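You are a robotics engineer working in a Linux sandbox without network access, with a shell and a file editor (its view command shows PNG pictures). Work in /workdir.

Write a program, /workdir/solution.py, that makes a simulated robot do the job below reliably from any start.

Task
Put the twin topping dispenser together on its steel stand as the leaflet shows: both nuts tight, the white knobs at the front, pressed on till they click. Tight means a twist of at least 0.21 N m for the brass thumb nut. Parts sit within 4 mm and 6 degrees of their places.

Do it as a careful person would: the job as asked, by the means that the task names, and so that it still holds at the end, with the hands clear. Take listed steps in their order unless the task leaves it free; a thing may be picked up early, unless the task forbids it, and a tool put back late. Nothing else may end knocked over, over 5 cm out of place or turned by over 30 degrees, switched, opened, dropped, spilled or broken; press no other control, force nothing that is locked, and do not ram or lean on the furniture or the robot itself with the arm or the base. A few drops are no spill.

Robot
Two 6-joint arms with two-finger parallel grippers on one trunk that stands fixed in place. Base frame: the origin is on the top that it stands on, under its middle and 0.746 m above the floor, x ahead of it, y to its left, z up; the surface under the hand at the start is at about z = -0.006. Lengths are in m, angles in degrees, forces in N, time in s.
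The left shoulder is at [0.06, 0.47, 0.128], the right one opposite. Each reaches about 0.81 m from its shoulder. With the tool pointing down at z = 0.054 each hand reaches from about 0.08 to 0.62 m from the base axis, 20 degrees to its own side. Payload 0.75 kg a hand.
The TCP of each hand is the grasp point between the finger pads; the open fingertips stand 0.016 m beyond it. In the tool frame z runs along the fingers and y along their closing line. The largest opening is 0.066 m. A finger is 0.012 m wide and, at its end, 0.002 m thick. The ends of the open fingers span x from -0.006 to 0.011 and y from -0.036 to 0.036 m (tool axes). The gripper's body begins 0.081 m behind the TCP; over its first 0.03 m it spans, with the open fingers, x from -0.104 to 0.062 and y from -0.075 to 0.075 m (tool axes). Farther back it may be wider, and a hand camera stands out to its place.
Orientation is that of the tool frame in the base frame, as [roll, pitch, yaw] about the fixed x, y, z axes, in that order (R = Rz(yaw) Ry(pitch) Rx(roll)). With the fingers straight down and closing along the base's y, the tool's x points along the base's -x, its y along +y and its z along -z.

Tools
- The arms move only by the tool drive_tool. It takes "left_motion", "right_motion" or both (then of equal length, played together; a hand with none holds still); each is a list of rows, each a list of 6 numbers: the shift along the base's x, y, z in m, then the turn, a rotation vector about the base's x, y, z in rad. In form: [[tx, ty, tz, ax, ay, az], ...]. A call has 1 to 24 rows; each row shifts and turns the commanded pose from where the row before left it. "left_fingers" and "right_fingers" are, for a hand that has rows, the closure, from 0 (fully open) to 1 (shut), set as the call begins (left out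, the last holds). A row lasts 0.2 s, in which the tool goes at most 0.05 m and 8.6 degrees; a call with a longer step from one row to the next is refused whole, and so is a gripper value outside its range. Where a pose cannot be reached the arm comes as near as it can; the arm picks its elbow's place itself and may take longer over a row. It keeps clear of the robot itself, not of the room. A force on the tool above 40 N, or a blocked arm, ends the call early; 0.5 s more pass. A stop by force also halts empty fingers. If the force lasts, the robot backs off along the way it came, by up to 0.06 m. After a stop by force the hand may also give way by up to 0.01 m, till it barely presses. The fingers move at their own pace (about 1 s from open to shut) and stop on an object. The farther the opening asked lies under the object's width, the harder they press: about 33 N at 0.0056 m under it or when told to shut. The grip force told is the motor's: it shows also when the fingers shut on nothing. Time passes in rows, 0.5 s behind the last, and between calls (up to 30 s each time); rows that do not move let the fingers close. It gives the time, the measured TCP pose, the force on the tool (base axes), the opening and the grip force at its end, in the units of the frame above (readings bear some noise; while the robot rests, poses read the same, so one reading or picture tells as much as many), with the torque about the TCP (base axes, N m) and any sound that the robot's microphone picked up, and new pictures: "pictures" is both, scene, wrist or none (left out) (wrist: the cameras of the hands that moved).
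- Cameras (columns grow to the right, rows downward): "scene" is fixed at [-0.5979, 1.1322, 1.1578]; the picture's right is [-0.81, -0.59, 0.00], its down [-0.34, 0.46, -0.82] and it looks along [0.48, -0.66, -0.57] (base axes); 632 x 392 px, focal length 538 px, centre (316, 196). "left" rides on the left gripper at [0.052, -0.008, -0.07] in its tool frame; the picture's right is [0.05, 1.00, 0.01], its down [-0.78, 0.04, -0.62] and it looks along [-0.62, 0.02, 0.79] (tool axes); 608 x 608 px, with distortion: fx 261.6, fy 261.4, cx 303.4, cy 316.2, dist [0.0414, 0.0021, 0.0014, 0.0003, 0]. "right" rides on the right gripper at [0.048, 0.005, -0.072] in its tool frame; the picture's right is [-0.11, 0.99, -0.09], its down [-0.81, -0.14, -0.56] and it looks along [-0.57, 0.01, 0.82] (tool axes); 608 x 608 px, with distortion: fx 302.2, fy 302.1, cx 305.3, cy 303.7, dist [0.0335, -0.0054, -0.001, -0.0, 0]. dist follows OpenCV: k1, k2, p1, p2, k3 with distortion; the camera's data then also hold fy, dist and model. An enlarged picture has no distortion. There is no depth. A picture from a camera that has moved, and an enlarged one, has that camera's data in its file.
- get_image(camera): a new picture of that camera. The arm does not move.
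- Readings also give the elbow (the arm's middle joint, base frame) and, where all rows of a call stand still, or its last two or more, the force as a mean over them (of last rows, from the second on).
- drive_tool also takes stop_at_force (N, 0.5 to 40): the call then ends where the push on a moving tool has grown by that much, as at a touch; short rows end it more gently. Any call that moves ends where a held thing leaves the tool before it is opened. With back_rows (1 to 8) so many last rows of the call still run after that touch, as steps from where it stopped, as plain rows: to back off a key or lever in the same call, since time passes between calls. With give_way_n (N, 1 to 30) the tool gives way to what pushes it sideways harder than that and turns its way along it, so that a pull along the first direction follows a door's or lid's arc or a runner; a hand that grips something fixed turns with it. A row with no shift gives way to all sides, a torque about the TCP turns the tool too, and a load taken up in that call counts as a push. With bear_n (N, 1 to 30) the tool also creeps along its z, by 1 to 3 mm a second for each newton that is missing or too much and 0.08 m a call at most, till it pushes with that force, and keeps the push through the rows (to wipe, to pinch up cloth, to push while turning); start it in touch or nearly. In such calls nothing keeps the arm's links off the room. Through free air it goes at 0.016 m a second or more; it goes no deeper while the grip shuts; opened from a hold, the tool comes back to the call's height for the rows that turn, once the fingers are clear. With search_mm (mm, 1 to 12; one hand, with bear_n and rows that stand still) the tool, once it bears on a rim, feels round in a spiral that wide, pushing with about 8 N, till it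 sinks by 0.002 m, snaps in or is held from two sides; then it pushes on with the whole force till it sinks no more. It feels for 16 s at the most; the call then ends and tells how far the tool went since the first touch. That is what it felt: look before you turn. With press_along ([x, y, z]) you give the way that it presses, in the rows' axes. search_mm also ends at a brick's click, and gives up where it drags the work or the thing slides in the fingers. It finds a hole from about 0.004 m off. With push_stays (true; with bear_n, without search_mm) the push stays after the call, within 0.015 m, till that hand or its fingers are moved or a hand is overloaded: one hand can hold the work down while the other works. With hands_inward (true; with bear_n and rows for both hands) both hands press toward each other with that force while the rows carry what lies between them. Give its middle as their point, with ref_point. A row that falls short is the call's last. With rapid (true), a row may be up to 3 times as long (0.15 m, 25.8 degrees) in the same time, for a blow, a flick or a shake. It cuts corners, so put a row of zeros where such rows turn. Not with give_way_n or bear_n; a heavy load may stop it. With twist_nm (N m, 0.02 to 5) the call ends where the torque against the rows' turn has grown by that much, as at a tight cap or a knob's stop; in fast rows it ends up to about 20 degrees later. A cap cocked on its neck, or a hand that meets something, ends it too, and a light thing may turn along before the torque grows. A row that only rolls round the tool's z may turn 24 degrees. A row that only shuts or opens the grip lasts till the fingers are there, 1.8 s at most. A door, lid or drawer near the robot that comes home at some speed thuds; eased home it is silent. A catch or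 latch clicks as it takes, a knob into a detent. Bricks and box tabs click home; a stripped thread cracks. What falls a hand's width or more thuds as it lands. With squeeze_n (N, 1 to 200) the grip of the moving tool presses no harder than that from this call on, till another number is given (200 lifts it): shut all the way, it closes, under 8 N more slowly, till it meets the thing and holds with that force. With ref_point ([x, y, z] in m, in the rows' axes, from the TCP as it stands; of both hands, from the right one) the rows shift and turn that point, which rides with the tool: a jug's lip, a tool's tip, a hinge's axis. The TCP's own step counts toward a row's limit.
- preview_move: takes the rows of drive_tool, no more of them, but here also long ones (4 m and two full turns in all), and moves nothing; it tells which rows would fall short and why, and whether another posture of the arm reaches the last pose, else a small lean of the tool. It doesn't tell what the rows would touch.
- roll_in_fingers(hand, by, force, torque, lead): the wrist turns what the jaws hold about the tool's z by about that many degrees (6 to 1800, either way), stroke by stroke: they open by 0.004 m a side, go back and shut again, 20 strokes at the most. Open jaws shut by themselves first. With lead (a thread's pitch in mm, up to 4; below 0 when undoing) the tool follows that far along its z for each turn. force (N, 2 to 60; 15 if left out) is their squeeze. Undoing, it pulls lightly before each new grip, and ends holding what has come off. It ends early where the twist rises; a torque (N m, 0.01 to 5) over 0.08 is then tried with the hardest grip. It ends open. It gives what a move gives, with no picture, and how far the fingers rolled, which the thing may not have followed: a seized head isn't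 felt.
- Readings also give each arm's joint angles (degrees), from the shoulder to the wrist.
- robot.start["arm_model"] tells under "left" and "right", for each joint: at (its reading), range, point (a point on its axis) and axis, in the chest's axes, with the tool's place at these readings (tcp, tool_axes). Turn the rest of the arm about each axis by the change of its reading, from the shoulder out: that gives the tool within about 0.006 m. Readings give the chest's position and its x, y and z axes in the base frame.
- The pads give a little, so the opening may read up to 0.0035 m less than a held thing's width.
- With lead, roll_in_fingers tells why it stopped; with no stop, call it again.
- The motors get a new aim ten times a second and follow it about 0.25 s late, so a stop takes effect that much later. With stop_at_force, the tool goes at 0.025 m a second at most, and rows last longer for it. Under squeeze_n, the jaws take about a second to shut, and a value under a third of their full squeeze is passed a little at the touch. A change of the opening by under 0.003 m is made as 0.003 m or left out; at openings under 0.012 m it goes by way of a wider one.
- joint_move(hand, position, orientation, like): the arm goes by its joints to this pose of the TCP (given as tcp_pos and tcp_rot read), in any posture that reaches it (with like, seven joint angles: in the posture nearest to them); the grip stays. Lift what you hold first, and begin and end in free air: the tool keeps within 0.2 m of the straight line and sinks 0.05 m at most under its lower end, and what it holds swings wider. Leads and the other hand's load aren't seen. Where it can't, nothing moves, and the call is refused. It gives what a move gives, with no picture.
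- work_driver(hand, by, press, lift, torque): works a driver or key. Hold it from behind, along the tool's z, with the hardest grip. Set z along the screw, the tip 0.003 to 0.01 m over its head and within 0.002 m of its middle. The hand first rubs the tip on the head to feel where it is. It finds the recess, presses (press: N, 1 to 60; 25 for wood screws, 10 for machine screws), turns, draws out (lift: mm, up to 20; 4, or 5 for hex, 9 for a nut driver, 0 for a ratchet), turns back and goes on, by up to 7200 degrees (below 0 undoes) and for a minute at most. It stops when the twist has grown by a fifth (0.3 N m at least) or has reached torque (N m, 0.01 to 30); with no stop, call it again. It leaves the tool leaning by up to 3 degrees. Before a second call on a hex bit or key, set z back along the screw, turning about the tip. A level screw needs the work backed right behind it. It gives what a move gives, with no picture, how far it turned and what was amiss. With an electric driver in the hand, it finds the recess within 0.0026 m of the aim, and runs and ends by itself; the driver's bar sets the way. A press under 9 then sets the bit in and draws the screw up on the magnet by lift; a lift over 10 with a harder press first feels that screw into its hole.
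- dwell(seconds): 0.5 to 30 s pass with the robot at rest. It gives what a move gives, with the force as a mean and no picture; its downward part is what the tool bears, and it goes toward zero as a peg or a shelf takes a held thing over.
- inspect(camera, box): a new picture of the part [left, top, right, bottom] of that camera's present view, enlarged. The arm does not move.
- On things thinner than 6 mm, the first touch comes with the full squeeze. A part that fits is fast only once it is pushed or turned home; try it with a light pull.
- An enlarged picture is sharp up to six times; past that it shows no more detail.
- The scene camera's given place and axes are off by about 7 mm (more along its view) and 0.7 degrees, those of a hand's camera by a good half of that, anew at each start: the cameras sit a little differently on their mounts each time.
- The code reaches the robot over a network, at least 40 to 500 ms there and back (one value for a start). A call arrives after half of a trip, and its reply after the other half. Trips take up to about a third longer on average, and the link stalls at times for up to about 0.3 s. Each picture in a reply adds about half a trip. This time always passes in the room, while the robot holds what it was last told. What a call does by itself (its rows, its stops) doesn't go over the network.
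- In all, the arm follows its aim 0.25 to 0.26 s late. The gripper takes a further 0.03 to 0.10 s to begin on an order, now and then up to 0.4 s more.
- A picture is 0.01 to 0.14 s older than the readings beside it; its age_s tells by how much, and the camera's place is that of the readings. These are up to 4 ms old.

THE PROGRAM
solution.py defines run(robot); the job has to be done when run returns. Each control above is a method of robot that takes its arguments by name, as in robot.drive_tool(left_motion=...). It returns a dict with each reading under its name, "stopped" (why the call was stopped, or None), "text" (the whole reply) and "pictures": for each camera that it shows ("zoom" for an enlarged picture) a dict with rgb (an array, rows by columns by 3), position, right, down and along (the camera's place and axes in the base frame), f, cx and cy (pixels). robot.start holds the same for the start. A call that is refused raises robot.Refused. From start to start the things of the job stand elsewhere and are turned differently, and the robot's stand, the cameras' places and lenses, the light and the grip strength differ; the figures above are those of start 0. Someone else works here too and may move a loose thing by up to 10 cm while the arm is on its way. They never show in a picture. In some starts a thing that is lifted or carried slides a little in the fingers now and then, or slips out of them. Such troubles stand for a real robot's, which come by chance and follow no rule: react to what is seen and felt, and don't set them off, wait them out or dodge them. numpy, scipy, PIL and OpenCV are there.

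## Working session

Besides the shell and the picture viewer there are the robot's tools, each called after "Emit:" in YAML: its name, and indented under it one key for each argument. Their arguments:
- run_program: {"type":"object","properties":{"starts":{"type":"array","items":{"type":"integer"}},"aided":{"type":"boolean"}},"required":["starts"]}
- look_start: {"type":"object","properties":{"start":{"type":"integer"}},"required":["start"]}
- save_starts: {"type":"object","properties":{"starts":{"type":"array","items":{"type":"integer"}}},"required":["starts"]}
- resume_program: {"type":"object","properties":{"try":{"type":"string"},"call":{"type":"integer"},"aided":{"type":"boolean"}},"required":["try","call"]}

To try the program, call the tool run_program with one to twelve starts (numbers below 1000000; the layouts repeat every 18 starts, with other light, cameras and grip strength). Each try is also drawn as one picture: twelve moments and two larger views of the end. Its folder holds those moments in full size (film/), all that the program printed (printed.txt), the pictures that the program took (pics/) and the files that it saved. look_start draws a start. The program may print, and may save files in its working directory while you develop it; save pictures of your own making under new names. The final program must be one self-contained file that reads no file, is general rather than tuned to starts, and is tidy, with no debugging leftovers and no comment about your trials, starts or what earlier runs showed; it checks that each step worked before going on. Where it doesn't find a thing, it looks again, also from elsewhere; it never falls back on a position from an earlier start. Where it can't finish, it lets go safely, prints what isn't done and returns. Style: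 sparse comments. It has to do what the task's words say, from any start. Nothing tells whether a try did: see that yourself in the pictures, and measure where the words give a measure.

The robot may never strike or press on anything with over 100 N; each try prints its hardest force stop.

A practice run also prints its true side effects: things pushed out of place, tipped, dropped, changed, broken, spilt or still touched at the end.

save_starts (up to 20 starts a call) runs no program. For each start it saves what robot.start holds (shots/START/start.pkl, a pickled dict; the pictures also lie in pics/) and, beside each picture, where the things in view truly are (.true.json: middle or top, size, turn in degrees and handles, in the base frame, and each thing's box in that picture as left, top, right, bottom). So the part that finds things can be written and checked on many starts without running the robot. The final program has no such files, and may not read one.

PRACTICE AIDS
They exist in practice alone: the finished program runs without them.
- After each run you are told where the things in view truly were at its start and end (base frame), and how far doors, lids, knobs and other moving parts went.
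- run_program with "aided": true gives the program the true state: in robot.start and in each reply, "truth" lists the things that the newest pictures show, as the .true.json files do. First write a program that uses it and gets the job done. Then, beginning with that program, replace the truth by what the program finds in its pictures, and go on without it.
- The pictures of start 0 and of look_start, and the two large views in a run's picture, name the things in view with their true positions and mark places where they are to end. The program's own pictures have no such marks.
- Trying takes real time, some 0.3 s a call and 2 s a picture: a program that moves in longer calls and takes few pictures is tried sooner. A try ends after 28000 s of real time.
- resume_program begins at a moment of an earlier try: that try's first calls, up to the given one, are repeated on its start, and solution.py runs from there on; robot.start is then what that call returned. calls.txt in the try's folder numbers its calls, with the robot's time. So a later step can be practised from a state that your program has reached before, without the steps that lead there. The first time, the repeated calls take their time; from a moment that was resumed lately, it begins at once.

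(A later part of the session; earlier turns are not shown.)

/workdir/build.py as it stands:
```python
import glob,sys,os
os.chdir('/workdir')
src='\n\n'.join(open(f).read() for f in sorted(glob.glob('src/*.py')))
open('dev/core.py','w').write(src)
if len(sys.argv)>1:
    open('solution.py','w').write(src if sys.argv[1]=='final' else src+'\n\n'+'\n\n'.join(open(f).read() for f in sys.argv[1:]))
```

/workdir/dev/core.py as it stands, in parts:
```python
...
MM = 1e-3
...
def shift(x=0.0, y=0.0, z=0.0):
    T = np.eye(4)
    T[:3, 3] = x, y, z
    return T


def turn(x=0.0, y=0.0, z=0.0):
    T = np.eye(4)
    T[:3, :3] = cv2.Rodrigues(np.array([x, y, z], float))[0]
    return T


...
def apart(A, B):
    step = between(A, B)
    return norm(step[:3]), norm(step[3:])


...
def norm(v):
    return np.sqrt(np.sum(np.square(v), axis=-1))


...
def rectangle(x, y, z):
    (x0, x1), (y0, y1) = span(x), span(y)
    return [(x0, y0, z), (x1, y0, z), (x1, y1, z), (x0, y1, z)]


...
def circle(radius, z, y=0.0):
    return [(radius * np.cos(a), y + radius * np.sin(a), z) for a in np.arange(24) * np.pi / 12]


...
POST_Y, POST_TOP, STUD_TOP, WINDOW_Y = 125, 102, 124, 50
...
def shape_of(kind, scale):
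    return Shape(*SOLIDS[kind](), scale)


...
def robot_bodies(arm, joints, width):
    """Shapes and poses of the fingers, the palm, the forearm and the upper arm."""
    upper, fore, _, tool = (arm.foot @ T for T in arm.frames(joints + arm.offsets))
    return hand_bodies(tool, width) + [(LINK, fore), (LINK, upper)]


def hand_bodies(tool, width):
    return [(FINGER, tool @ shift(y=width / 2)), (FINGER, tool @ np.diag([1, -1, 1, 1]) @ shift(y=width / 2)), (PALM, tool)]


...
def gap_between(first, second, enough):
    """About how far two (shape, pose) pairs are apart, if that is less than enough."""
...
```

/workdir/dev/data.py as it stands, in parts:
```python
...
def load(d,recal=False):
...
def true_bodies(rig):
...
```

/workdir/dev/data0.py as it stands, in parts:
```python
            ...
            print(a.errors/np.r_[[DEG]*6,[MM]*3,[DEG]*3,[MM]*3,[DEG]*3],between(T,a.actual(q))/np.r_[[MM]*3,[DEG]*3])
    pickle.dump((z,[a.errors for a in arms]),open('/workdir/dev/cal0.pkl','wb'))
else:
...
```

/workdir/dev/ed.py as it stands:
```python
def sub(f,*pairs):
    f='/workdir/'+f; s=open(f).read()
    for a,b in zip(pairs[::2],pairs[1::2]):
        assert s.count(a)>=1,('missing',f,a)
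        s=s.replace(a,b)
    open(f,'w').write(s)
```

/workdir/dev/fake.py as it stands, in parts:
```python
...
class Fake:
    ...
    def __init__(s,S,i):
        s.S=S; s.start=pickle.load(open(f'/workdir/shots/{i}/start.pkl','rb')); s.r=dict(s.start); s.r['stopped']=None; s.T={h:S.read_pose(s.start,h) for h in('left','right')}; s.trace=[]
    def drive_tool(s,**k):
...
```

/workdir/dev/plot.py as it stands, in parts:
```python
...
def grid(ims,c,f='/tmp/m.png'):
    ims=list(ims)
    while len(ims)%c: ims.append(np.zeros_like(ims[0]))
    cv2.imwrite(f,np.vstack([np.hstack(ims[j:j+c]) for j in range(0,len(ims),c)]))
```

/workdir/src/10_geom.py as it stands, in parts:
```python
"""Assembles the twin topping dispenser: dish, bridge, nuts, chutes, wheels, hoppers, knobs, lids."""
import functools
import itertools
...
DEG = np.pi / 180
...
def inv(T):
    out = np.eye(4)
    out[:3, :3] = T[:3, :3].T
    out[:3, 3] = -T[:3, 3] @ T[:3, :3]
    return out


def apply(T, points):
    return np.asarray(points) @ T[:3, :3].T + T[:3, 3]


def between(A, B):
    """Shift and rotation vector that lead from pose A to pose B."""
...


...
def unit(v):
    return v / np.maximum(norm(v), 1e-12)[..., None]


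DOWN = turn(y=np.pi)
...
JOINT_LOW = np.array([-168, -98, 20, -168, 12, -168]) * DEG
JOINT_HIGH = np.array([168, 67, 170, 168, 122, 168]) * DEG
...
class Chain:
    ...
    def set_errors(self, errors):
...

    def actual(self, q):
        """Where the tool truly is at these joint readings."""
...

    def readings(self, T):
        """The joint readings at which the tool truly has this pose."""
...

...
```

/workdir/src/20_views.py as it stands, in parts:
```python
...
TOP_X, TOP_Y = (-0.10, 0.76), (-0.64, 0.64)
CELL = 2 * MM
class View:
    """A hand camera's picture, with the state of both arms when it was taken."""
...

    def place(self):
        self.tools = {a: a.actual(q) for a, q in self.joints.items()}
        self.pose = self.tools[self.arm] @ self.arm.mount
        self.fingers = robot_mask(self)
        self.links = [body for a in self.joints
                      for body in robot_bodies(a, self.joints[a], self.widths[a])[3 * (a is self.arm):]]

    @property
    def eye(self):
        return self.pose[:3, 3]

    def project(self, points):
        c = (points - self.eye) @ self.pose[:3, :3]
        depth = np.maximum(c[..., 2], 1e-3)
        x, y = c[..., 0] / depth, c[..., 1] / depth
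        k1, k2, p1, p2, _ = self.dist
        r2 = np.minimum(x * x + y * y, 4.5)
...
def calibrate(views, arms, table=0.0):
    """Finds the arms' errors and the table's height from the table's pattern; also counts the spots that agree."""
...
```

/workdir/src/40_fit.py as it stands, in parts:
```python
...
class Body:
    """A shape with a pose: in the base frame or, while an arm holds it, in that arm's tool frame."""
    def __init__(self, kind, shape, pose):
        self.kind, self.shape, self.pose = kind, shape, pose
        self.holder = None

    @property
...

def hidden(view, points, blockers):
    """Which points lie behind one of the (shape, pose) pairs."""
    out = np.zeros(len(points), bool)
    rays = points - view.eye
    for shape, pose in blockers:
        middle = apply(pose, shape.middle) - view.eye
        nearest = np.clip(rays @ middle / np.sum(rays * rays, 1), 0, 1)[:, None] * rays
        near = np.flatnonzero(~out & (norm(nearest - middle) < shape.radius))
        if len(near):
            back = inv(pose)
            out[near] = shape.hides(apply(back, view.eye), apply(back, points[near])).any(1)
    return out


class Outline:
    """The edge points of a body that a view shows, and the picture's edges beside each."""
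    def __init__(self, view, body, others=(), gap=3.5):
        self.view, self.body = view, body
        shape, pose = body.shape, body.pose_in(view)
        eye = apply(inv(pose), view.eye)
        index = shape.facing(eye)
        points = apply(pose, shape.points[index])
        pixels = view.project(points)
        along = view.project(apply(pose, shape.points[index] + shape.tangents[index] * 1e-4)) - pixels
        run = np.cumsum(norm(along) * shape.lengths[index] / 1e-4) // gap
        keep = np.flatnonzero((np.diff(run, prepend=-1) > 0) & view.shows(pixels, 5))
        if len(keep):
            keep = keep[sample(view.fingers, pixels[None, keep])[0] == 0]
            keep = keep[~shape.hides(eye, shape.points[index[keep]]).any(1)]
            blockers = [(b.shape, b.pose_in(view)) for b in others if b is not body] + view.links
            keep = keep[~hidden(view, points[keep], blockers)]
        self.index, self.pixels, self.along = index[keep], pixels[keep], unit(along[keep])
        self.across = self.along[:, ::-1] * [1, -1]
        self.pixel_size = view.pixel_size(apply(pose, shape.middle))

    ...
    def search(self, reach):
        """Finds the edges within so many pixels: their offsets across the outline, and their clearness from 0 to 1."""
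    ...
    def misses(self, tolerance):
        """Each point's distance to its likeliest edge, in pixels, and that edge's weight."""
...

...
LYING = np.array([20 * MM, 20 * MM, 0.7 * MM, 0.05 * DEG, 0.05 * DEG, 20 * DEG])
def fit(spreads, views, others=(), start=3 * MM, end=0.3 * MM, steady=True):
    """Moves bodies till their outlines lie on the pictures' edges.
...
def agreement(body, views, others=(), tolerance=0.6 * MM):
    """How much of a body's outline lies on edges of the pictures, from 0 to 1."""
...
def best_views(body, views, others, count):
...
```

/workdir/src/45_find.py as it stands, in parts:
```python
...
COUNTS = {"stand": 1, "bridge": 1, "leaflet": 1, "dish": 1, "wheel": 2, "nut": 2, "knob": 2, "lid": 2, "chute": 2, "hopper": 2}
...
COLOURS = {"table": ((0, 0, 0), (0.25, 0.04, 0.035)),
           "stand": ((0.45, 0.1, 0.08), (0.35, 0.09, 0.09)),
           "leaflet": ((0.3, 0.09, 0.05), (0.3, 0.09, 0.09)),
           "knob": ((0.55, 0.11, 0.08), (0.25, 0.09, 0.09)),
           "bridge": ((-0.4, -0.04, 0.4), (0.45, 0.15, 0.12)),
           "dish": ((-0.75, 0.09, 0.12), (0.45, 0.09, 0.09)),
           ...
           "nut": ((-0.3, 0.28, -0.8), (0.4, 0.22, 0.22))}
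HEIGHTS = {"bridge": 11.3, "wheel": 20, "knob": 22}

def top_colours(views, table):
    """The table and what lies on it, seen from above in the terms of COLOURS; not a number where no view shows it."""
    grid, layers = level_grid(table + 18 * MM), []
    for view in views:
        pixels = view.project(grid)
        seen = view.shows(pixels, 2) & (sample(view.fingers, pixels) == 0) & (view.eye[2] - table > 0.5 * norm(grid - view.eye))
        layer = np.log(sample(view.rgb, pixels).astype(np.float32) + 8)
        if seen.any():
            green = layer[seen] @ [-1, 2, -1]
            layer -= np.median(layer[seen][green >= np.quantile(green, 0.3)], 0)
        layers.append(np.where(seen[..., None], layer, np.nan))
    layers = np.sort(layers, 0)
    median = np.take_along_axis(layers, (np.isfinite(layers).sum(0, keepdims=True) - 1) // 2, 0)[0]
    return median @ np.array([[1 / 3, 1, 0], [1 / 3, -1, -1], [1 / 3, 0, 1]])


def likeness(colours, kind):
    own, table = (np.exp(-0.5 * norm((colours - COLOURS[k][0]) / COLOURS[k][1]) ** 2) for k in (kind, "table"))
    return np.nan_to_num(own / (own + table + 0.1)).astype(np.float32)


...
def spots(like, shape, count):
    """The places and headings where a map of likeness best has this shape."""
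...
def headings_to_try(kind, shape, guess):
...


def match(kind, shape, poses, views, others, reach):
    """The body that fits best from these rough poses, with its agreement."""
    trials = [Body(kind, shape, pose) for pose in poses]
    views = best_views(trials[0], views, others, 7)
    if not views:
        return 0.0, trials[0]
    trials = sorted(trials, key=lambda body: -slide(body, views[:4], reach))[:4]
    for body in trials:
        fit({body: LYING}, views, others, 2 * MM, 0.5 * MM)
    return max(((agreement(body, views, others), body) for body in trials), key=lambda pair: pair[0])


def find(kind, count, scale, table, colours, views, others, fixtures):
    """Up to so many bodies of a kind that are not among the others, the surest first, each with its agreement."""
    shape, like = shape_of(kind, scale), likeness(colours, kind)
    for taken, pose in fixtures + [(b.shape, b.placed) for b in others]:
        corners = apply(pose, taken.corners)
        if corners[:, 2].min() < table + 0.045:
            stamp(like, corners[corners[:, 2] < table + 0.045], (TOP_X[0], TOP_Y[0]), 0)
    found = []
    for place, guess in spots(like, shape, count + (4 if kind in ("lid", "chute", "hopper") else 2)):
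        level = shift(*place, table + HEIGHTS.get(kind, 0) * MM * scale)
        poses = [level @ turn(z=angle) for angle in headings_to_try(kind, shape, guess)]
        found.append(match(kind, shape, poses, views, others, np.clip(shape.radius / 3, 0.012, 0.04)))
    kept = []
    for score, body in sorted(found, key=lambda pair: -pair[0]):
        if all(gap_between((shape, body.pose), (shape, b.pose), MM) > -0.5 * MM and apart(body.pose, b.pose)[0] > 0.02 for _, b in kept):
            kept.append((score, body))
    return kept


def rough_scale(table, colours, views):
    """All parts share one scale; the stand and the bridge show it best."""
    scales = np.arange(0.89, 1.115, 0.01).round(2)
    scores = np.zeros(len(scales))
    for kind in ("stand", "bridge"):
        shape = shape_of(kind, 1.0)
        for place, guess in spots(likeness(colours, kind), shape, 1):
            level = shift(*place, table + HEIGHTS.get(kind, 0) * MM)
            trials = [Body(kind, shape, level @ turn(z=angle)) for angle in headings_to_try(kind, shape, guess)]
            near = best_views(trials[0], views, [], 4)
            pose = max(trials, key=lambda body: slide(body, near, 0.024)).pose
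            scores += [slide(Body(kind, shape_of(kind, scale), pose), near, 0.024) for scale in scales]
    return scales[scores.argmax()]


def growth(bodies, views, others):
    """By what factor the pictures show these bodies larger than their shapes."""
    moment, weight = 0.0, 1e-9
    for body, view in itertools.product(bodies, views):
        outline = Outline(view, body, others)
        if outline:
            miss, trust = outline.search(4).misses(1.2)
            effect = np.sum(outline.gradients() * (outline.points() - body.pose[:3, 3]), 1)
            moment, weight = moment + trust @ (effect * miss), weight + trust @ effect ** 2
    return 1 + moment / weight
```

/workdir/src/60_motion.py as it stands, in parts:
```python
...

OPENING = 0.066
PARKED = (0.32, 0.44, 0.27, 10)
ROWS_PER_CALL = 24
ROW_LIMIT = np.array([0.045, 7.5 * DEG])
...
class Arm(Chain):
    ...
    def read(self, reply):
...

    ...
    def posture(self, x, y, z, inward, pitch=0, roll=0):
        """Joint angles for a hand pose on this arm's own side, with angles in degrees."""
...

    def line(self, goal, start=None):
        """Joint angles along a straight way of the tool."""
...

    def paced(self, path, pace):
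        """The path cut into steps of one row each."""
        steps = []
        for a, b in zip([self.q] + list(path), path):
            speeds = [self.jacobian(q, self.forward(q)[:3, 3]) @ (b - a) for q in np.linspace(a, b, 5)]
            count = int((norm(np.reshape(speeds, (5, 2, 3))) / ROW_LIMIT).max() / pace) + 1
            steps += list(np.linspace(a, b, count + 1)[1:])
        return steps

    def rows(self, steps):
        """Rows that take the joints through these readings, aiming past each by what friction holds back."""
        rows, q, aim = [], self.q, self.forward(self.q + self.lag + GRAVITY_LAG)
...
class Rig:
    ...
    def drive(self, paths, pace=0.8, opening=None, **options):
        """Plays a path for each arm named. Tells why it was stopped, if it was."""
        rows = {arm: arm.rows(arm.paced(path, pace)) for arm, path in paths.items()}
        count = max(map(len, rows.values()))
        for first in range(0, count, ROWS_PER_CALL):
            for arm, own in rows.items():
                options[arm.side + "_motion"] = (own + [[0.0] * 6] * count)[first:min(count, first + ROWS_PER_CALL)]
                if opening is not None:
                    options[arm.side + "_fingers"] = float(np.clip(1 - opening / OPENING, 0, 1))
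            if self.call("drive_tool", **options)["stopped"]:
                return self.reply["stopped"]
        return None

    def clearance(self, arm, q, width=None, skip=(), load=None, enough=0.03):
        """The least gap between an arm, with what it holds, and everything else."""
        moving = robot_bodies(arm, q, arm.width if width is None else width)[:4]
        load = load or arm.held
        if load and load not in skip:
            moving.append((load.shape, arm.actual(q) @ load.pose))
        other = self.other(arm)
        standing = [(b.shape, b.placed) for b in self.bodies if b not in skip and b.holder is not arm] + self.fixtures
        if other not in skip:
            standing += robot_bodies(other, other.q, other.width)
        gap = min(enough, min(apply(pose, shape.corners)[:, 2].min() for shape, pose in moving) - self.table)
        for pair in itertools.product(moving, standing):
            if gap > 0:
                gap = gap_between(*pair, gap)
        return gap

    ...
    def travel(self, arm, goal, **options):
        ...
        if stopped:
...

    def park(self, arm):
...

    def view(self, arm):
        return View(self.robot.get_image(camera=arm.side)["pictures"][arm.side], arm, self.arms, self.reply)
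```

```bash
cd /workdir && python3 - <<'E'
import sys; sys.path.insert(0,'dev')
from ed import sub
sub('src/45_find.py','''    return median @ np.array([[1 / 3, 1, 0], [1 / 3, -1, -1], [1 / 3, 0, 1]])
''','''    colours = median @ np.array([[1 / 3, 1, 0], [1 / 3, -1, -1], [1 / 3, 0, 1]])
    colours[..., 0] = np.maximum(colours[..., 0], -0.9)
    bare = cv2.morphologyEx(np.uint8(norm(colours / COLOURS["table"][1]) < 2), cv2.MORPH_OPEN, np.ones((5, 5)))
    patches = cv2.findContours(bare, cv2.RETR_EXTERNAL, cv2.CHAIN_APPROX_SIMPLE)[0]
    inner = [p for p in patches if cv2.contourArea(p) > 300 and np.abs(grid[p[:, 0, 1], p[:, 0, 0], 1]).min() < 0.45]
    top = cv2.fillConvexPoly(np.zeros_like(bare), cv2.convexHull(np.concatenate(inner)), 1) if inner else bare
    colours[cv2.dilate(top, np.ones((15, 15))) == 0] = np.nan
    return colours
''','''def rough_scale(table, colours, views):
    """All parts share one scale; the stand and the bridge show it best."""
    scales = np.arange(0.89, 1.115, 0.01).round(2)''','''def rough_scale(kinds, table, colours, views):
    """The scale that these kinds of large things share."""
    scales = np.arange(0.89, 1.135, 0.01).round(2)''','for kind in ("stand", "bridge"):\n        shape = shape_of(kind, 1.0)','for kind in kinds:\n        shape = shape_of(kind, 1.0)','near, 0.024','near, 0.036',
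'''    found = []
    for place, guess in spots(like, shape, count + (4 if kind in ("lid", "chute", "hopper") else 2)):
        level = shift(*place, table + HEIGHTS.get(kind, 0) * MM * scale)
        poses = [level @ turn(z=angle) for angle in headings_to_try(kind, shape, guess)]
        found.append(match(kind, shape, poses, views, others, np.clip(shape.radius / 3, 0.012, 0.04)))
    kept = []
    for score, body in sorted(found, key=lambda pair: -pair[0]):
        if all(gap_between((shape, body.pose), (shape, b.pose), MM) > -0.5 * MM and apart(body.pose, b.pose)[0] > 0.02 for _, b in kept):
            kept.append((score, body))
    return kept
''','''    found = []
    for place, guess in spots(like, shape, 14):
        level = shift(*place, table + HEIGHTS.get(kind, 0) * MM * scale)
        if len(found) < count and all(apart(level, b.pose)[0] > 0.75 * shape.radius for b in found):
            poses = [level @ turn(z=angle) for angle in headings_to_try(kind, shape, guess)]
            body = match(kind, shape, poses, views, others + found, np.clip(shape.radius / 3, 0.014, 0.04))
            if body.agreement > SURE and all(apart(body.pose, b.pose)[0] > 0.025 for b in others + found):
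                found.append(body)
    return found
''','that are not among the others, the surest first, each with its agreement','that are not among the others',
'return 0.0, trials[0]','return trials[0]','from these rough poses, with its agreement','from these rough poses',
'''    return max(((agreement(body, views, others), body) for body in trials), key=lambda pair: pair[0])''','''        body.agreement = agreement(body, views, others)
    return max(trials, key=lambda body: body.agreement)''','HEIGHTS = {','SURE = 0.38\nHEIGHTS = {')
sub('src/40_fit.py','        self.holder = None\n','        self.holder, self.agreement = None, 0.0\n')
E
python3 build.py; cat > dev/t_find.py <<'E'
from data import *; import core
cv2.setNumThreads(1)
M=core.match; seen=[]
def m(*a): b=M(*a); seen.append(b); return b
core.match=m
for d in sys.argv[1:]:
    rig,V=load(d); V=V[:22]; st,TB=true_bodies(rig); t0=time.time(); C=top_colours(V,rig.table); s=s0=rough_scale(('stand','bridge'),rig.table,C,V); sl=rough_scale(('leaflet',),rig.table,C,V); B=[]; out=''
    for k,n in COUNTS.items():
        seen.clear(); f=find(k,n,sl if k=='leaflet' else s,rig.table,C,V,B,rig.fixtures); B+=f; out+=f' {k}'+' MISSING'*(len(f)<n)
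        for b in seen:
            e=min([apart(b.pose,t.pose)[0] for t in TB if t.kind==k] or [0])
            out+=(' ' if b in f else ' ~')+f'{b.agreement:.2f}'[1:]+('!!' if b in f and e>.016 else '')
        if k=='bridge':
            for _ in range(3):
                s=round(s*growth(B,V,B),4)
                for b in B: b.shape=shape_of(b.kind,s); fit({b:LYING},best_views(b,V,B,9),B,1.5*MM,.5*MM)
    print(d,st,s0,s,sl,round(time.time()-t0),out); pickle.dump((s,[(b.kind,b.pose) for b in B]),open(f'/workdir/runs/{d}/found.pkl','wb'))
E
cd dev; export OMP_NUM_THREADS=1; python3 t_find.py 009_start{0,1,2} & python3 t_find.py 009_start{3,4,5}; wait
```

```text
009_start3 1.079 1.09 1.0855 0.95 28  stand .58 bridge .48 leaflet ~.14 ~.14 ~.15 ~.12 ~.14 ~.16 ~.14 ~.12 ~.11 ~.13 .54 dish .45 wheel .58 .60 nut .52 .50 knob .55 .49 lid .47 .53 chute .50 .43 hopper .51 .45
009_start4 1.011 1.01 1.0089 1.01 21  stand .68 bridge .61 leaflet .50 dish .48 wheel .60 .61 nut .59 .59 knob .58 .55 lid .46 .59 chute .54 .51 hopper .51 .55
009_start5 0.971 0.97 0.969 0.91 23  stand .70 bridge .62 leaflet ~.21 ~.21 ~.21 .48 dish .49 wheel .62 .61 nut .59 .58 knob .55 .59 lid .60 .58 chute .56 .61 hopper .54 .62
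009_start0 1.075 1.07 1.0713 0.98 26  stand .67 bridge .62 leaflet ~.17 ~.19 ~.19 ~.18 ~.19 .65 dish .52 wheel .62 .61 nut .61 .55 knob .67 .62 lid .59 .49 chute .57 ~.28 .61 hopper .56 .55
009_start1 1.007 1.01 1.0054 0.97 30  stand .63 bridge .60 leaflet MISSING ~.16 ~.13 ~.17 ~.15 ~.15 ~.15 ~.16 ~.15 ~.22 ~.15 ~.12 ~.10 ~.17 ~.18 dish .55 wheel .62 .66 nut .56 .57 knob .57 .60 lid .51 .53 chute .60 .56 hopper .55 ~.20 .62
009_start2 0.993 0.99 0.989 0.95 25  stand .65 bridge .64 leaflet ~.14 ~.13 ~.12 ~.16 ~.12 ~.30 .41!! dish .53 wheel .58 .62 nut .62 .49 knob .46 .55 lid .52 .63 chute .47 .48 hopper .53 ~.20 .51
```

```bash
cd /workdir && python3 - <<'E'
import sys; sys.path.insert(0,'dev')
from ed import sub
sub('src/45_find.py','''    colours[..., 0] = np.maximum(colours[..., 0], -0.9)
    bare =''','''    colours[..., 0] = np.maximum(colours[..., 0], -0.9)
    return colours


def table_area(colours):
    bare =''','''    inner = [p for p in patches if cv2.contourArea(p) > 300 and np.abs(grid[p[:, 0, 1], p[:, 0, 0], 1]).min() < 0.45]''','''    inner = [p for p in patches if cv2.contourArea(p) > 300 and np.abs(TOP_Y[0] + CELL * p[..., 0]).min() < 0.45]''',
'''    colours[cv2.dilate(top, np.ones((15, 15))) == 0] = np.nan
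    return colours
''','''    return cv2.dilate(top, np.ones((15, 15)))
''','''likeness(colours, kind)
    for taken''','''likeness(colours, kind)
    if kind != "leaflet":
        like *= table_area(colours)
    for taken''','SURE = 0.38','SURE = 0.36','outline.search(4).misses(1.2)','outline.search(5).misses(2)')
sub('src/60_motion.py','''            steps += list(np.linspace(a, b, count + 1)[1:])
        return steps
''','''            steps += list(np.linspace(a, b, count + 1)[1:])
        if len(steps) > 2:
            steps = [(self.q * 2 + steps[0]) / 3] + steps[:-1] + [(steps[-2] + 3 * steps[-1]) / 4, steps[-1]]
        return steps + steps[-1:]
''','cut into steps of one row each.','cut into steps of one row each, eased at both ends.')
E
cat >> src/60_motion.py <<'E'

    def close_view(self, arm, lens, point, radius):
        """An enlarged picture of the space around a point. The lens is any full view of that arm's camera."""
        lens = lens.seen_from(arm.tool @ arm.mount)
        pixels = lens.project(point + radius * np.r_[lens.pose[:3, :2].T, -lens.pose[:3, :2].T])
        half = np.clip(np.ptp(pixels, axis=0).max() / 2, 45, 300)
        middle = np.clip(pixels.mean(0), half, lens.size - half)
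        box = [int(edge) for edge in np.r_[middle - half, middle + half]]
        return View(self.robot.inspect(camera=arm.side, box=box)["pictures"]["zoom"], arm, self.arms, self.reply)

    def move(self, arm, goal, pace=0.4, **options):
        return self.drive({arm: arm.line(goal)}, pace, **options)

    def settle(self, arm, goal, tolerance, points=np.zeros((1, 3)), tries=5):
        """Corrects the tool till these points of its frame are within the tolerance, given along the base's axes."""
        for left in range(tries, -1, -1):
            miss = np.abs(apply(goal, points) - apply(arm.tool, points)).max(0)
            if (miss < tolerance).all() or not left:
                return miss
            self.move(arm, goal)

    def set_fingers(self, arm, opening, **options):
        rows = 2 + int(abs(opening - arm.width) / 0.012)
        self.drive({arm: [arm.q] * rows}, opening=opening, **options)
E
cat > src/65_plan.py <<'E'
# ---------------------------------------------------------------- choosing grips and viewpoints

# where the pads meet a part, the angle of the closing line to its y, its width there, how far
# from the fingertips it lies, and how much less that grip is liked
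HOLDS = {"dish": [((0, 0, 15), 90, 56, 8, 0), ((27, 0, 14), 90, 2, 7, 1), ((-27, 0, 14), 90, 2, 7, 1)],
         "bridge": [((0, 0, 4), 90, 56, 9, 0)],
         "nut": [((0, 0, 10), 0, 30, 7, 0)],
         "chute": [((0, 0, 38), 90, 46, 10, 0), ((0, 0, 40), 0, 56, 12, 0.5)],
         "wheel": [((-1, 0, 19), 0, 24.3, 9, 0)],
         "hopper": [((x, 0, 106), 0, 56, 12, abs(x) / 80) for x in (0, -24, 24)],
         "knob": [((-1, 0, 0), 0, 34.4, 8, 0)],
         "lid": [((0, 0, 21.5), 0, 12, 6.5, 0), ((0, 0, 21.5), 90, 37, 6.5, 0.3)]}
HALF_TURN = [np.eye(4), turn(z=np.pi)]


class Grip:
    def __init__(self, pose, width, cost):
        self.pose, self.width, self.cost = pose, width, cost

    def opening(self, play):
        return min(self.width + play, OPENING)


@functools.lru_cache(maxsize=None)
def grips_of(kind, scale):
    """The tool's poses, in a part's frame, in which the fingers can take it."""
    grips = []
    for (point, across, width, depth, cost), flip, lean in itertools.product(HOLDS[kind], (0, 180), range(-70, 71, 10)):
        if kind == "nut" and (lean or flip):
            continue
        pose = (shift(*np.multiply(point, MM * scale)) @ turn(z=(across + flip) * DEG) @ turn(y=-lean * DEG) @ DOWN
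                @ shift(0 if kind == "nut" else -2 * MM, 0, depth * scale * MM - FINGERTIP))
        grip = Grip(pose, width * MM * scale, cost + (lean / 60) ** 2)
        part = shape_of(kind, scale), np.eye(4)
        if all(gap_between(piece, part, MM) > 0.8 * MM for piece in hand_bodies(pose, grip.width + 4 * MM)):
            grips.append(grip)
    return grips


def same_poses(kind):
    """The turns of a part that make no difference in its seat."""
    if kind in ("wheel", "knob"):
        return [turn(x=angle * DEG) for angle in range(-75, 76, 15)]
    return [turn(z=angle * DEG) for angle in range(0, 360, 20)] if kind == "nut" else HALF_TURN


def strain(arm, poses):
    """How awkward these tool poses are for an arm; infinite if one is out of reach."""
    worst = 0.0
    for pose in poses:
        q = arm.readings(pose)
        leeway = np.minimum(q - JOINT_LOW, JOINT_HIGH - q)
        if leeway.min() < 0:
            return np.inf
        worst = max(worst, np.sum(3 * np.exp(-leeway / (np.array([6, 6, 16, 6, 7, 6]) * DEG))) + norm(q[[3, 5]] / 2.5) ** 2)
    return worst


class Transfer:
    """One arm's way to take a body from where it is to a pose, coming from a given side."""

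    def __init__(self, arm, body, grip, pick, pose, approach):
        self.arm, self.body, self.grip, self.pick, self.pose, self.approach = arm, body, grip, pick, pose, approach
        self.cost = grip.cost + strain(arm, [pose @ grip.pose, approach @ pose @ grip.pose])
        if self.cost < np.inf:
            self.cost += strain(arm, [body.pose @ pick, shift(z=0.05) @ body.pose @ pick])


def best_transfer(rig, bodies, poses, approach, arms):
    """The cheapest transfer of one of the bodies to one of the poses for which there is room, or None."""
    transfers = []
    for arm, body, pose in itertools.product(arms, bodies, poses):
        turns = same_poses("nut") if body.kind == "nut" else [np.eye(4)]
        for grip, spin in itertools.product(grips_of(body.kind, rig.scale), turns):
            transfers.append(Transfer(arm, body, grip, spin @ grip.pose, pose, approach))
    best = None
    for t in sorted(transfers, key=lambda t: t.cost):
        if t.cost >= (best.cost if best else np.inf):
            break
        for tool, play in ((t.body.pose @ t.pick, 12 * MM), (t.pose @ t.grip.pose, 7 * MM)):
            skip = (t.body, rig.other(t.arm))
            q, width = t.arm.readings(tool), t.grip.opening(play)
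            fingers = rig.clearance(t.arm, q, width, skip, pieces=slice(2), enough=3 * MM)
            rest = rig.clearance(t.arm, q, width, skip, pieces=slice(2, 4), enough=20 * MM)
            t.cost += 2 - fingers / (3 * MM) - rest / (20 * MM) if fingers > 0.8 * MM and rest > 5 * MM else np.inf
        if t.cost < (best.cost if best else np.inf):
            best = t
    return best


def aimed(arm, eye, point):
    """The tool's pose that puts its camera at the eye, with the point in view clear of the fingers."""
    frames = []
    for sight, up in ((unit(point - eye), [0, 0, 1]), (unit(np.array([-0.2, 0, 1])), [-1, 0, 0])):
        side = unit(np.cross(up, sight))
        frames.append(np.c_[side, np.cross(sight, side), sight])
    tool = shift(*eye)
    tool[:3, :3] = frames[0] @ frames[1].T
    return tool @ shift(*-arm.mount[:3, 3])


def viewpoints(rig, arm, bodies, spots, radius, count=2):
    """Joint angles from which an arm's camera sees most of these bodies around the spots, from differing sides."""
    middle, other, options = np.mean(spots, 0), rig.other(arm), []
    blockers = [(b.shape, b.placed) for b in rig.bodies] + robot_bodies(other, other.q, other.width)
    groups = []
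    for body, spot in itertools.product(bodies, spots):
        points = apply(body.placed, body.shape.points)
        points = points[norm(points - spot) < radius]
        groups += [points[::len(points) // 70 + 1]] * bool(len(points))
    for bearing, rise in itertools.product(np.arange(30, 200, 15) * DEG * arm.out, np.array([12, 25, 40, 55]) * DEG):
        sight = np.array([np.cos(bearing) * np.cos(rise), np.sin(bearing) * np.cos(rise), np.sin(rise)])
        for distance in (0.22, 0.27, 0.33):
            tool = aimed(arm, middle + distance * sight, middle)
            if arm.leeway(tool) > 3 * DEG and tool[2, 3] > 0.16 and rig.clearance(arm, arm.readings(tool), enough=0.04) > 0.035:
                seen = [np.mean(~hidden(middle + distance * sight, points, blockers)) + 0.02 for points in groups]
                options.append((np.exp(np.mean(np.log(seen))) / np.sqrt(distance), sight, arm.readings(tool)))
                break
    chosen = []
    while options and len(chosen) < count:
        chosen.append(max(options, key=lambda o: o[0] * np.prod([norm(np.cross(o[1], c[1])) for c in chosen])))
    return [q for _, _, q in chosen[::-1]]
E
cat > src/70_job.py <<'E'
# ---------------------------------------------------------------- the job

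# hand poses of the first look round: x, y to the arm's own side, z, then inward turn, pitch and roll in degrees
SURVEY = [(0.31, 0.48, 0.22, -10, -25, 10), (0.39, 0.44, 0.2, 40, 5, 0), (0.32, 0.41, 0.28, 90, -25, -10),
          (0.23, 0.38, 0.28, 130, -25, -5), (0.4, 0.18, 0.28, 140, -20, -15), (0.34, 0.11, 0.2, 75, 25, 0),
          (0.33, 0.29, 0.28, 50, -15, -20), (0.25, 0.15, 0.2, 30, 0, 10), (0.39, 0.14, 0.28, -50, -20, 15),
          (0.17, 0.21, 0.28, -10, -15, 5), (0.19, 0.2, 0.28, 20, -20, 10)]
# what each part sits on, its height above that one's origin and how deep it goes in, in mm
SEATS = {"dish": ("stand", 10, 4), "bridge": ("stand", POST_TOP, STUD_TOP - POST_TOP), "nut": ("stand", STUD_TOP, 0),
         "chute": ("bridge", -16, 24), "wheel": ("chute", 52.5, 22), "hopper": ("chute", 44, 10), "lid": ("hopper", 117, 8)}
IN_HAND = np.repeat([3 * MM, 3 * DEG], 3)
SEATED = np.repeat([0.6 * MM, 0.4 * DEG], 3)


class Job(Rig):
    def __init__(self, robot):
        super().__init__(robot)
        self.lenses, self.built = {}, {}

    def survey(self):
        for arm in sorted(self.arms, key=lambda a: -abs(a.tool[1, 3])):
            self.park(arm)
        views = []
        for pose in SURVEY:
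            self.drive({arm: [arm.posture(*pose)] for arm in self.arms}, opening=OPENING)
            views += [self.view(arm) for arm in self.arms]
        self.lenses = {view.arm: view for view in views}
        self.table, agreeing = calibrate(views, self.arms)
        colours = top_colours(views, self.table)
        self.scale = rough_scale(("stand", "bridge"), self.table, colours, views)
        for kind, count in COUNTS.items():
            scale = rough_scale((kind,), self.table, colours, views) if kind == "leaflet" else self.scale
            self.bodies += find(kind, count, scale, self.table, colours, views, self.bodies, self.fixtures)
            for _ in range(4 * (kind == "bridge")):
                self.scale = round(self.scale * growth(self.bodies, views, self.bodies), 4)
                for body in self.bodies:
                    body.shape = shape_of(body.kind, self.scale)
                    fit({body: LYING}, best_views(body, views, self.bodies, 9), self.bodies, 1.5 * MM, 0.5 * MM)
        self.built["stand", 0] = self.bodies[0]
        log(self.scale, self.table, agreeing, [(b.kind, round(b.agreement, 2)) for b in self.bodies])

    def loose(self, kind):
        return [b for b in self.bodies if b.kind == kind and b not in self.built.values()]

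    def support(self, kind, side):
        below = SEATS[kind][0]
        return self.built[below, 0 if below in ("stand", "bridge") else side]

    def seat(self, kind, side):
        y = side * {"nut": POST_Y, "chute": WINDOW_Y}.get(kind, 0)
        return self.support(kind, side).pose @ shift(0, *np.array([y, SEATS[kind][1]]) * MM * self.scale)

    def pick(self, t):
        arm, body = t.arm, t.body
        self.park(self.other(arm))
        tips = np.array([[0, -0.03, FINGERTIP], [0, 0.03, FINGERTIP]])
        depth = apply(body.pose, body.shape.corners)[:, 2].max() - apply(body.pose @ t.pick, tips)[:, 2].min()
        self.travel(arm, arm.readings(shift(z=depth + 0.03) @ body.pose @ t.pick), opening=OPENING)
        views = [self.view(arm)]
        before = body.pose
        fit({body: LYING}, views, self.bodies)
        log("look", between(before, body.pose), agreement(body, views, self.bodies))
        show("look", views, [body])
        above = shift(z=depth + 0.006) @ body.pose @ t.pick
        self.move(arm, above, opening=t.grip.opening(12 * MM))
        log("settle", self.settle(arm, above, np.array([1, 1, 2]) * MM, tips))
        self.move(arm, body.pose @ t.pick, 0.25)
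        log("settle", self.settle(arm, body.pose @ t.pick, 1.2 * MM, tips, 2))
        self.set_fingers(arm, 0)
        log("width", arm.width, t.grip.width, between(body.pose @ t.pick, arm.tool))
        body.pose, body.holder, arm.held = inv(arm.tool) @ body.pose, arm, body
        self.move(arm, shift(z=0.05) @ arm.tool, 0.3)

    def measure(self, arm, support, spots, radius, stations):
        body, watcher, views = arm.held, self.other(arm), []
        for q in stations:
            if np.abs(q - watcher.q).max() > 3 * DEG:
                self.travel(watcher, q)
            views += [self.close_view(watcher, self.lenses[watcher], spot, radius) for spot in spots]
        views.append(self.view(arm))
        before = body.placed, support.pose
        fit({body: IN_HAND}, views, self.bodies, 4 * MM, MM)
        spreads = {b: SEATED * (1e-3 if b.kind == "stand" else 1) for b in self.built.values()}
        fit({**spreads, body: IN_HAND}, views, self.bodies, 1.5 * MM, 0.25 * MM, steady=False)
        log("measure", between(before[0], body.placed), between(before[1], support.pose), [round(agreement(b, [v], self.bodies), 2) for b in (body, support) for v in views])
        show("measure", views, [body, support])

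    def place(self, kind, side):
        entry = SEATS[kind][2] * MM * self.scale
        approach = shift(z=entry + 0.012)
        t = best_transfer(self, self.loose(kind), [self.seat(kind, side) @ T for T in same_poses(kind)], approach, self.arms)
        arm, body, support = t.arm, t.body, self.support(kind, side)
        log("==", kind, side, arm.side, t.cost, "lean", np.arccos(-t.grip.pose[2, 2]) / DEG, t.grip.width, (arm.readings(t.pose @ t.grip.pose) / DEG).round().tolist())
        seat = inv(support.pose) @ t.pose
        self.pick(t)
        self.travel(arm, arm.readings(shift(z=0.01) @ approach @ t.pose @ inv(body.pose)))
        self.move(arm, approach @ t.pose @ inv(body.pose))
        ends = {"dish": (-0.07, 0.07), "bridge": (-0.11, 0.11)}.get(kind, (0,))
        spots = apply(t.pose, [(0, y, entry) for y in ends])
        stations = viewpoints(self, self.other(arm), [body, support], spots, 0.065)
        self.measure(arm, support, spots, 0.07, stations)
        corners = np.array(rectangle(*np.minimum(body.shape.high[:2], [0.025, 0.125]), body.shape.low[2]))
        goal, points = support.pose @ seat @ inv(body.pose), apply(body.pose, corners)
        log("settle", self.settle(arm, shift(z=entry + 3 * MM) @ goal, np.array([0.4, 0.4, 1.5]) * MM, points, 10))
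        for z in (entry - 4 * MM, -MM):
            self.move(arm, shift(z=z) @ goal, 0.1)
            log("down", z, between(shift(z=z) @ support.pose @ seat, body.placed), arm.force, self.reply["stopped"])
        self.measure(arm, support, spots, 0.07, stations[-1:])
        log("in", between(support.pose @ seat, body.placed))
        self.set_fingers(arm, t.grip.opening(8 * MM))
        body.pose, body.holder, arm.held = self.seat(kind, side), None, None
        self.built[kind, side] = body
        self.move(arm, arm.tool @ shift(z=-0.05))


def run(robot):
    job = Job(robot)
    job.survey()
E
python3 - <<'E'
import sys; sys.path.insert(0,'/workdir/dev')
from ed import sub
sub('src/60_motion.py','''skip=(), load=None, enough=0.03):''','''skip=(), pieces=slice(4), enough=0.03):''','''else width)[:4]
        load = load or arm.held
        if load and load not in skip:
            moving.append((load.shape, arm.actual(q) @ load.pose))''','''else width)[pieces]
        if arm.held and arm.held not in skip:
            moving.append((arm.held.shape, arm.actual(q) @ arm.held.pose))''','OPENING = 0.066\n','OPENING = 0.066\nFINGERTIP = 0.016\n')
sub('src/40_fit.py','''def hidden(view, points, blockers):''','def hidden(eye, points, blockers):','rays = points - view.eye','rays = points - eye','apply(pose, shape.middle) - view.eye','apply(pose, shape.middle) - eye','apply(back, view.eye)','apply(back, eye)','hidden(view, points[keep]','hidden(view.eye, points[keep]')
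sub('src/20_views.py','''    @property
    def eye(self):''','''    def seen_from(self, pose):
        other = copy.copy(self)
        other.pose = pose
        return other

    @property
    def eye(self):''')
sub('src/10_geom.py','import functools','import copy\nimport functools')
E
cat > dev/x_dev.py <<'E'
import pickle,time,os,sys,traceback
np.set_printoptions(suppress=True,linewidth=200,precision=2,legacy='1.25')
class Tap:
    def __init__(s,robot,n=0): s.r=robot; s.start=robot.start; s.Refused=robot.Refused; s.n=n; s.log=[]
    def __getattr__(s,name):
        def f(**k):
            s.n+=1; r=getattr(s.r,name)(**k); s.log.append((name,dict(k),r))
            if name not in('drive_tool','get_image','inspect') or r.get('stopped') or any(x in k for x in('bear_n','twist_nm')) or 'sound' in r['text'] or 'heard' in r['text']:
                log('  >',name,' | '.join(l for l in r['text'].split('\n') if l and not l.startswith(('left_','right_','chest','time')))[:400])
            return r
        return f
def fmt(x):
    if isinstance(x,np.ndarray) and x.shape==(6,): return '['+' '.join(f'{v:.1f}' for v in x[:3]/MM)+' | '+' '.join(f'{v:.1f}' for v in x[3:]/DEG)+']'
    if isinstance(x,np.ndarray) and x.shape==(3,): return '['+' '.join(f'{v:.1f}' for v in (x/MM if abs(x).max()<.7 else x))+']'
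    if isinstance(x,float): return f'{x:.3g}'
    return str(x)
def log(*a): print(TAP.n,*map(fmt,a),flush=True)
def show(tag,views,bodies,size=450):
    ims=[]
    for v in views:
        im=(255*(v.rgb[...,::-1]/255.)**.7).astype(np.uint8); P=[Outline(v,b,JOB.bodies,gap=3).pixels for b in bodies]; im=np.ascontiguousarray(im)
        for j,px in enumerate(P):
            for p in px: cv2.circle(im,tuple((p*16).astype(int)),6,(0,255,255) if j else (255,0,255),-1,cv2.LINE_AA,4)
        ims.append(cv2.resize(im[::-1,::-1],(608,608)))
    cv2.imwrite(f'v{TAP.n:03d}_{tag}.jpg',np.hstack(ims),[1,92])
    dump(f'v{TAP.n:03d}_{tag}.pkl',views,bodies)
def state(j):
    return dict(n=TAP.n,table=j.table,scale=j.scale,arms=[(a.errors,a.lag,a.bracket) for a in j.arms],reply={k:v for k,v in j.reply.items() if k!='pictures'},
      bodies=[(b.kind,round(b.shape.high[1]/shape_of(b.kind,1.).high[1],4),b.pose,b.holder and b.holder.side) for b in j.bodies],built={k:j.bodies.index(b) for k,b in j.built.items()})
def dump(f,views,bodies): pickle.dump((state(JOB),[v.raw for v in views],[JOB.bodies.index(b) for b in bodies if b in JOB.bodies]),open(f,'wb'))
def restore(j,s):
    j.table,j.scale=s['table'],s['scale']; A={a.side:a for a in j.arms}; j.reply=s['reply']; j.bodies=[]
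    for a,(e,l,b) in zip(j.arms,s['arms']): a.bracket=b; a.set_errors(e); a.lag=l; a.read(j.reply)
    for k,sc,p,h in s['bodies']:
        b=Body(k,shape_of(k,sc),p); j.bodies.append(b)
        if h: b.holder=A[h]; A[h].held=b
    j.built={k:j.bodies[i] for k,i in s['built'].items()}
    j.lenses={a:View(j.robot.start['pictures'][a.side],a,j.arms,j.robot.start) for a in j.arms}
_vi=View.__init__
def _vinit(s,p,arm,arms,reply): _vi(s,p,arm,arms,reply); s.raw=(p,arm.side,{k:v for k,v in reply.items() if k!='pictures'})
View.__init__=_vinit
def checkpoint(): pickle.dump(state(JOB),open(f'c{TAP.n}.pkl','wb')); log('checkpoint',round(time.time()-T0),'s')
def begin(robot,resume=None):
    global TAP,JOB,T0
    T0=time.time(); TAP=Tap(robot)
    if robot.start.get('time',0)>1:
        d,n=resume; TAP.start=pickle.load(open(f'/workdir/runs/{d}/start.pkl','rb')); TAP.n=n
    pickle.dump(TAP.start,open('start.pkl','wb')); JOB=Job(TAP)
    if TAP.n:
        restore(JOB,pickle.load(open(f'/workdir/runs/{d}/c{n}.pkl','rb')))
    return JOB
def save_survey():
    L=[]
    for name,k,r in TAP.log:
        if name=='drive_tool': last=r
        if name=='get_image': L.append((k['camera'],r['pictures'][k['camera']],last))
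    pickle.dump((TAP.start,L),open('log.pkl','wb'))
E
cat > dev/x_a.py <<'E'
def run(robot):
    job=begin(robot); job.survey(); checkpoint()
    mv=job.move
    def move(arm,goal,*a,**k):
        q=arm.q; r=mv(arm,goal,*a,**k); g=arm.readings(goal); print('   mv',(g-q)/DEG,(arm.q-g)/DEG,fmt(between(goal,arm.tool)),file=open('moves.txt','a')); return r
    job.move=move
    for k in ('dish','bridge'): job.place(k,0); checkpoint()
E
cat > dev/offline.py <<'E'
import sys; sys.path.insert(0,'/workdir/dev')
from data import *; import core
exec(open('/workdir/dev/x_dev.py').read(),core.__dict__); from core import *
def job_of(d):
    rig,V=load(d); st=pickle.load(open(f'/workdir/runs/{d}/log.pkl','rb'))[0]; core.TAP=NS(n=0); j=core.JOB=Job(NS(start=st)); j.table=rig.table
    for a,b in zip(j.arms,rig.arms): a.set_errors(b.errors); a.q=a.posture(*PARKED)
    j.scale,F=pickle.load(open(f'/workdir/runs/{d}/found.pkl','rb')); j.bodies=[Body(k,shape_of(k,j.scale),p) for k,p in F]; j.built['stand',0]=j.bodies[0]
    return j
def shot(d,n):
    d='/workdir/runs/'+d; s,raw,ids=pickle.load(open(glob.glob(f'{d}/v{n:03d}*.pkl')[0],'rb')); core.TAP=NS(n=0); j=core.JOB=Job(NS(start=pickle.load(open(d+'/start.pkl','rb')))); restore(j,s); A={a.side:a for a in j.arms}
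    return j,[View(p,A[h],j.arms,r) for p,h,r in raw],[j.bodies[i] for i in ids]
E
python3 build.py dev/x_dev.py dev/x_a.py; cd dev;  export OMP_NUM_THREADS=1; (python3 t_find.py 009_start{0,1,2} & python3 t_find.py 009_start{3,4,5}; wait) | cut -c1-100
cat > /tmp/a.py <<'E'
import sys; sys.path.insert(0,'/workdir/dev')
from offline import *
for i in range(6):
    j=job_of(f'009_start{i}'); out=''; t0=time.time()
    for k,side in [('dish',0),('bridge',0)]+[(k,s) for k in('nut','chute','wheel','hopper','knob','lid') for s in(-1,1)]:
        seat=j.seat(k,side) if k!='knob' else j.built['wheel',side].pose@shift(-.042*j.scale)
        t=best_transfer(j,j.loose(k),[seat@T for T in same_poses(k)],shift(z=SEATS[k][2]*MM+.02) if k!='knob' else shift(-.04),j.arms)
        b=t.body if t else j.loose(k)[0]; b.pose=seat; j.built[k,side]=b
        out+=f' {k}:'+(f'{t.arm.side[0]}{np.arccos(-t.grip.pose[2,2])/DEG:.0f}/{t.cost:.1f}' if t else 'NONE')
    print(i,round(time.time()-t0),out)
E
python3 /tmp/a.py
```

```text
009_start3 1.079 1.08 1.0801 0.92 21  stand .62 bridge .50 leaflet ~.24 ~.23 .36 dish .47 wheel .59 
009_start4 1.011 1.01 1.0081 1.01 22  stand .68 bridge .61 leaflet .50 dish .49 wheel .60 .61 nut .5
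009_start5 0.971 0.97 0.9685 0.89 26  stand .70 bridge .62 leaflet ~.22 ~.29 ~.28 ~.29 ~.28 ~.29 ~.2
009_start0 1.075 1.07 1.0703 1.08 21  stand .67 bridge .62 leaflet ~.32 .57 dish .52 wheel .61 .61 n
009_start1 1.007 1.01 1.0046 0.91 24  stand .63 bridge .60 leaflet ~.24 ~.34 ~.24 ~.31 ~.12 .41 dish
009_start2 0.993 0.99 0.9884 0.89 27  stand .65 bridge .64 leaflet ~.22 ~.21 ~.19 ~.14 ~.20 ~.16 ~.2
0 2  dish:r0/2.7 bridge:r10/0.5 nut:r0/5.3 nut:l0/0.4 chute:r0/0.9 chute:l40/1.7 wheel:r10/0.8 wheel:l10/1.1 hopper:NONE hopper:l50/2.6 knob:l40/1.9 knob:l30/6.4 lid:r30/1.6 lid:l40/2.1
1 2  dish:r20/3.4 bridge:l10/0.3 nut:r0/0.6 nut:l0/0.4 chute:r20/1.5 chute:l10/0.9 wheel:r10/0.8 wheel:l10/0.5 hopper:l40/2.0 hopper:r70/6.4 knob:l50/1.9 knob:NONE lid:l30/1.8 lid:NONE
2 2  dish:r10/1.5 bridge:l10/0.3 nut:r0/0.7 nut:l0/0.4 chute:l20/0.9 chute:r30/1.9 wheel:r0/0.3 wheel:l20/0.8 hopper:r40/1.4 hopper:l20/1.2 knob:l40/2.4 knob:NONE lid:r30/1.5 lid:l40/1.4
3 2  dish:r20/1.7 bridge:l20/0.7 nut:r0/0.6 nut:l0/0.3 chute:r30/1.4 chute:l20/2.9 wheel:l10/0.7 wheel:r10/1.7 hopper:r40/2.0 hopper:l30/1.1 knob:l50/2.0 knob:l50/3.3 lid:r50/2.8 lid:l40/1.9
4 2  dish:r30/3.9 bridge:l10/0.4 nut:r0/1.3 nut:l0/0.6 chute:l20/0.9 chute:NONE wheel:l10/0.7 wheel:r40/3.6 hopper:l30/1.9 hopper:NONE knob:l50/2.0 knob:l50/2.2 lid:l40/2.1 lid:NONE
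5 2  dish:r10/2.6 bridge:l10/0.6 nut:NONE nut:NONE chute:r10/1.1 chute:l10/0.9 wheel:l0/0.9 wheel:r0/1.8 hopper:r30/1.6 hopper:l20/0.7 knob:l50/2.0 knob:l40/1.7 lid:l30/1.7 lid:r40/4.2
```

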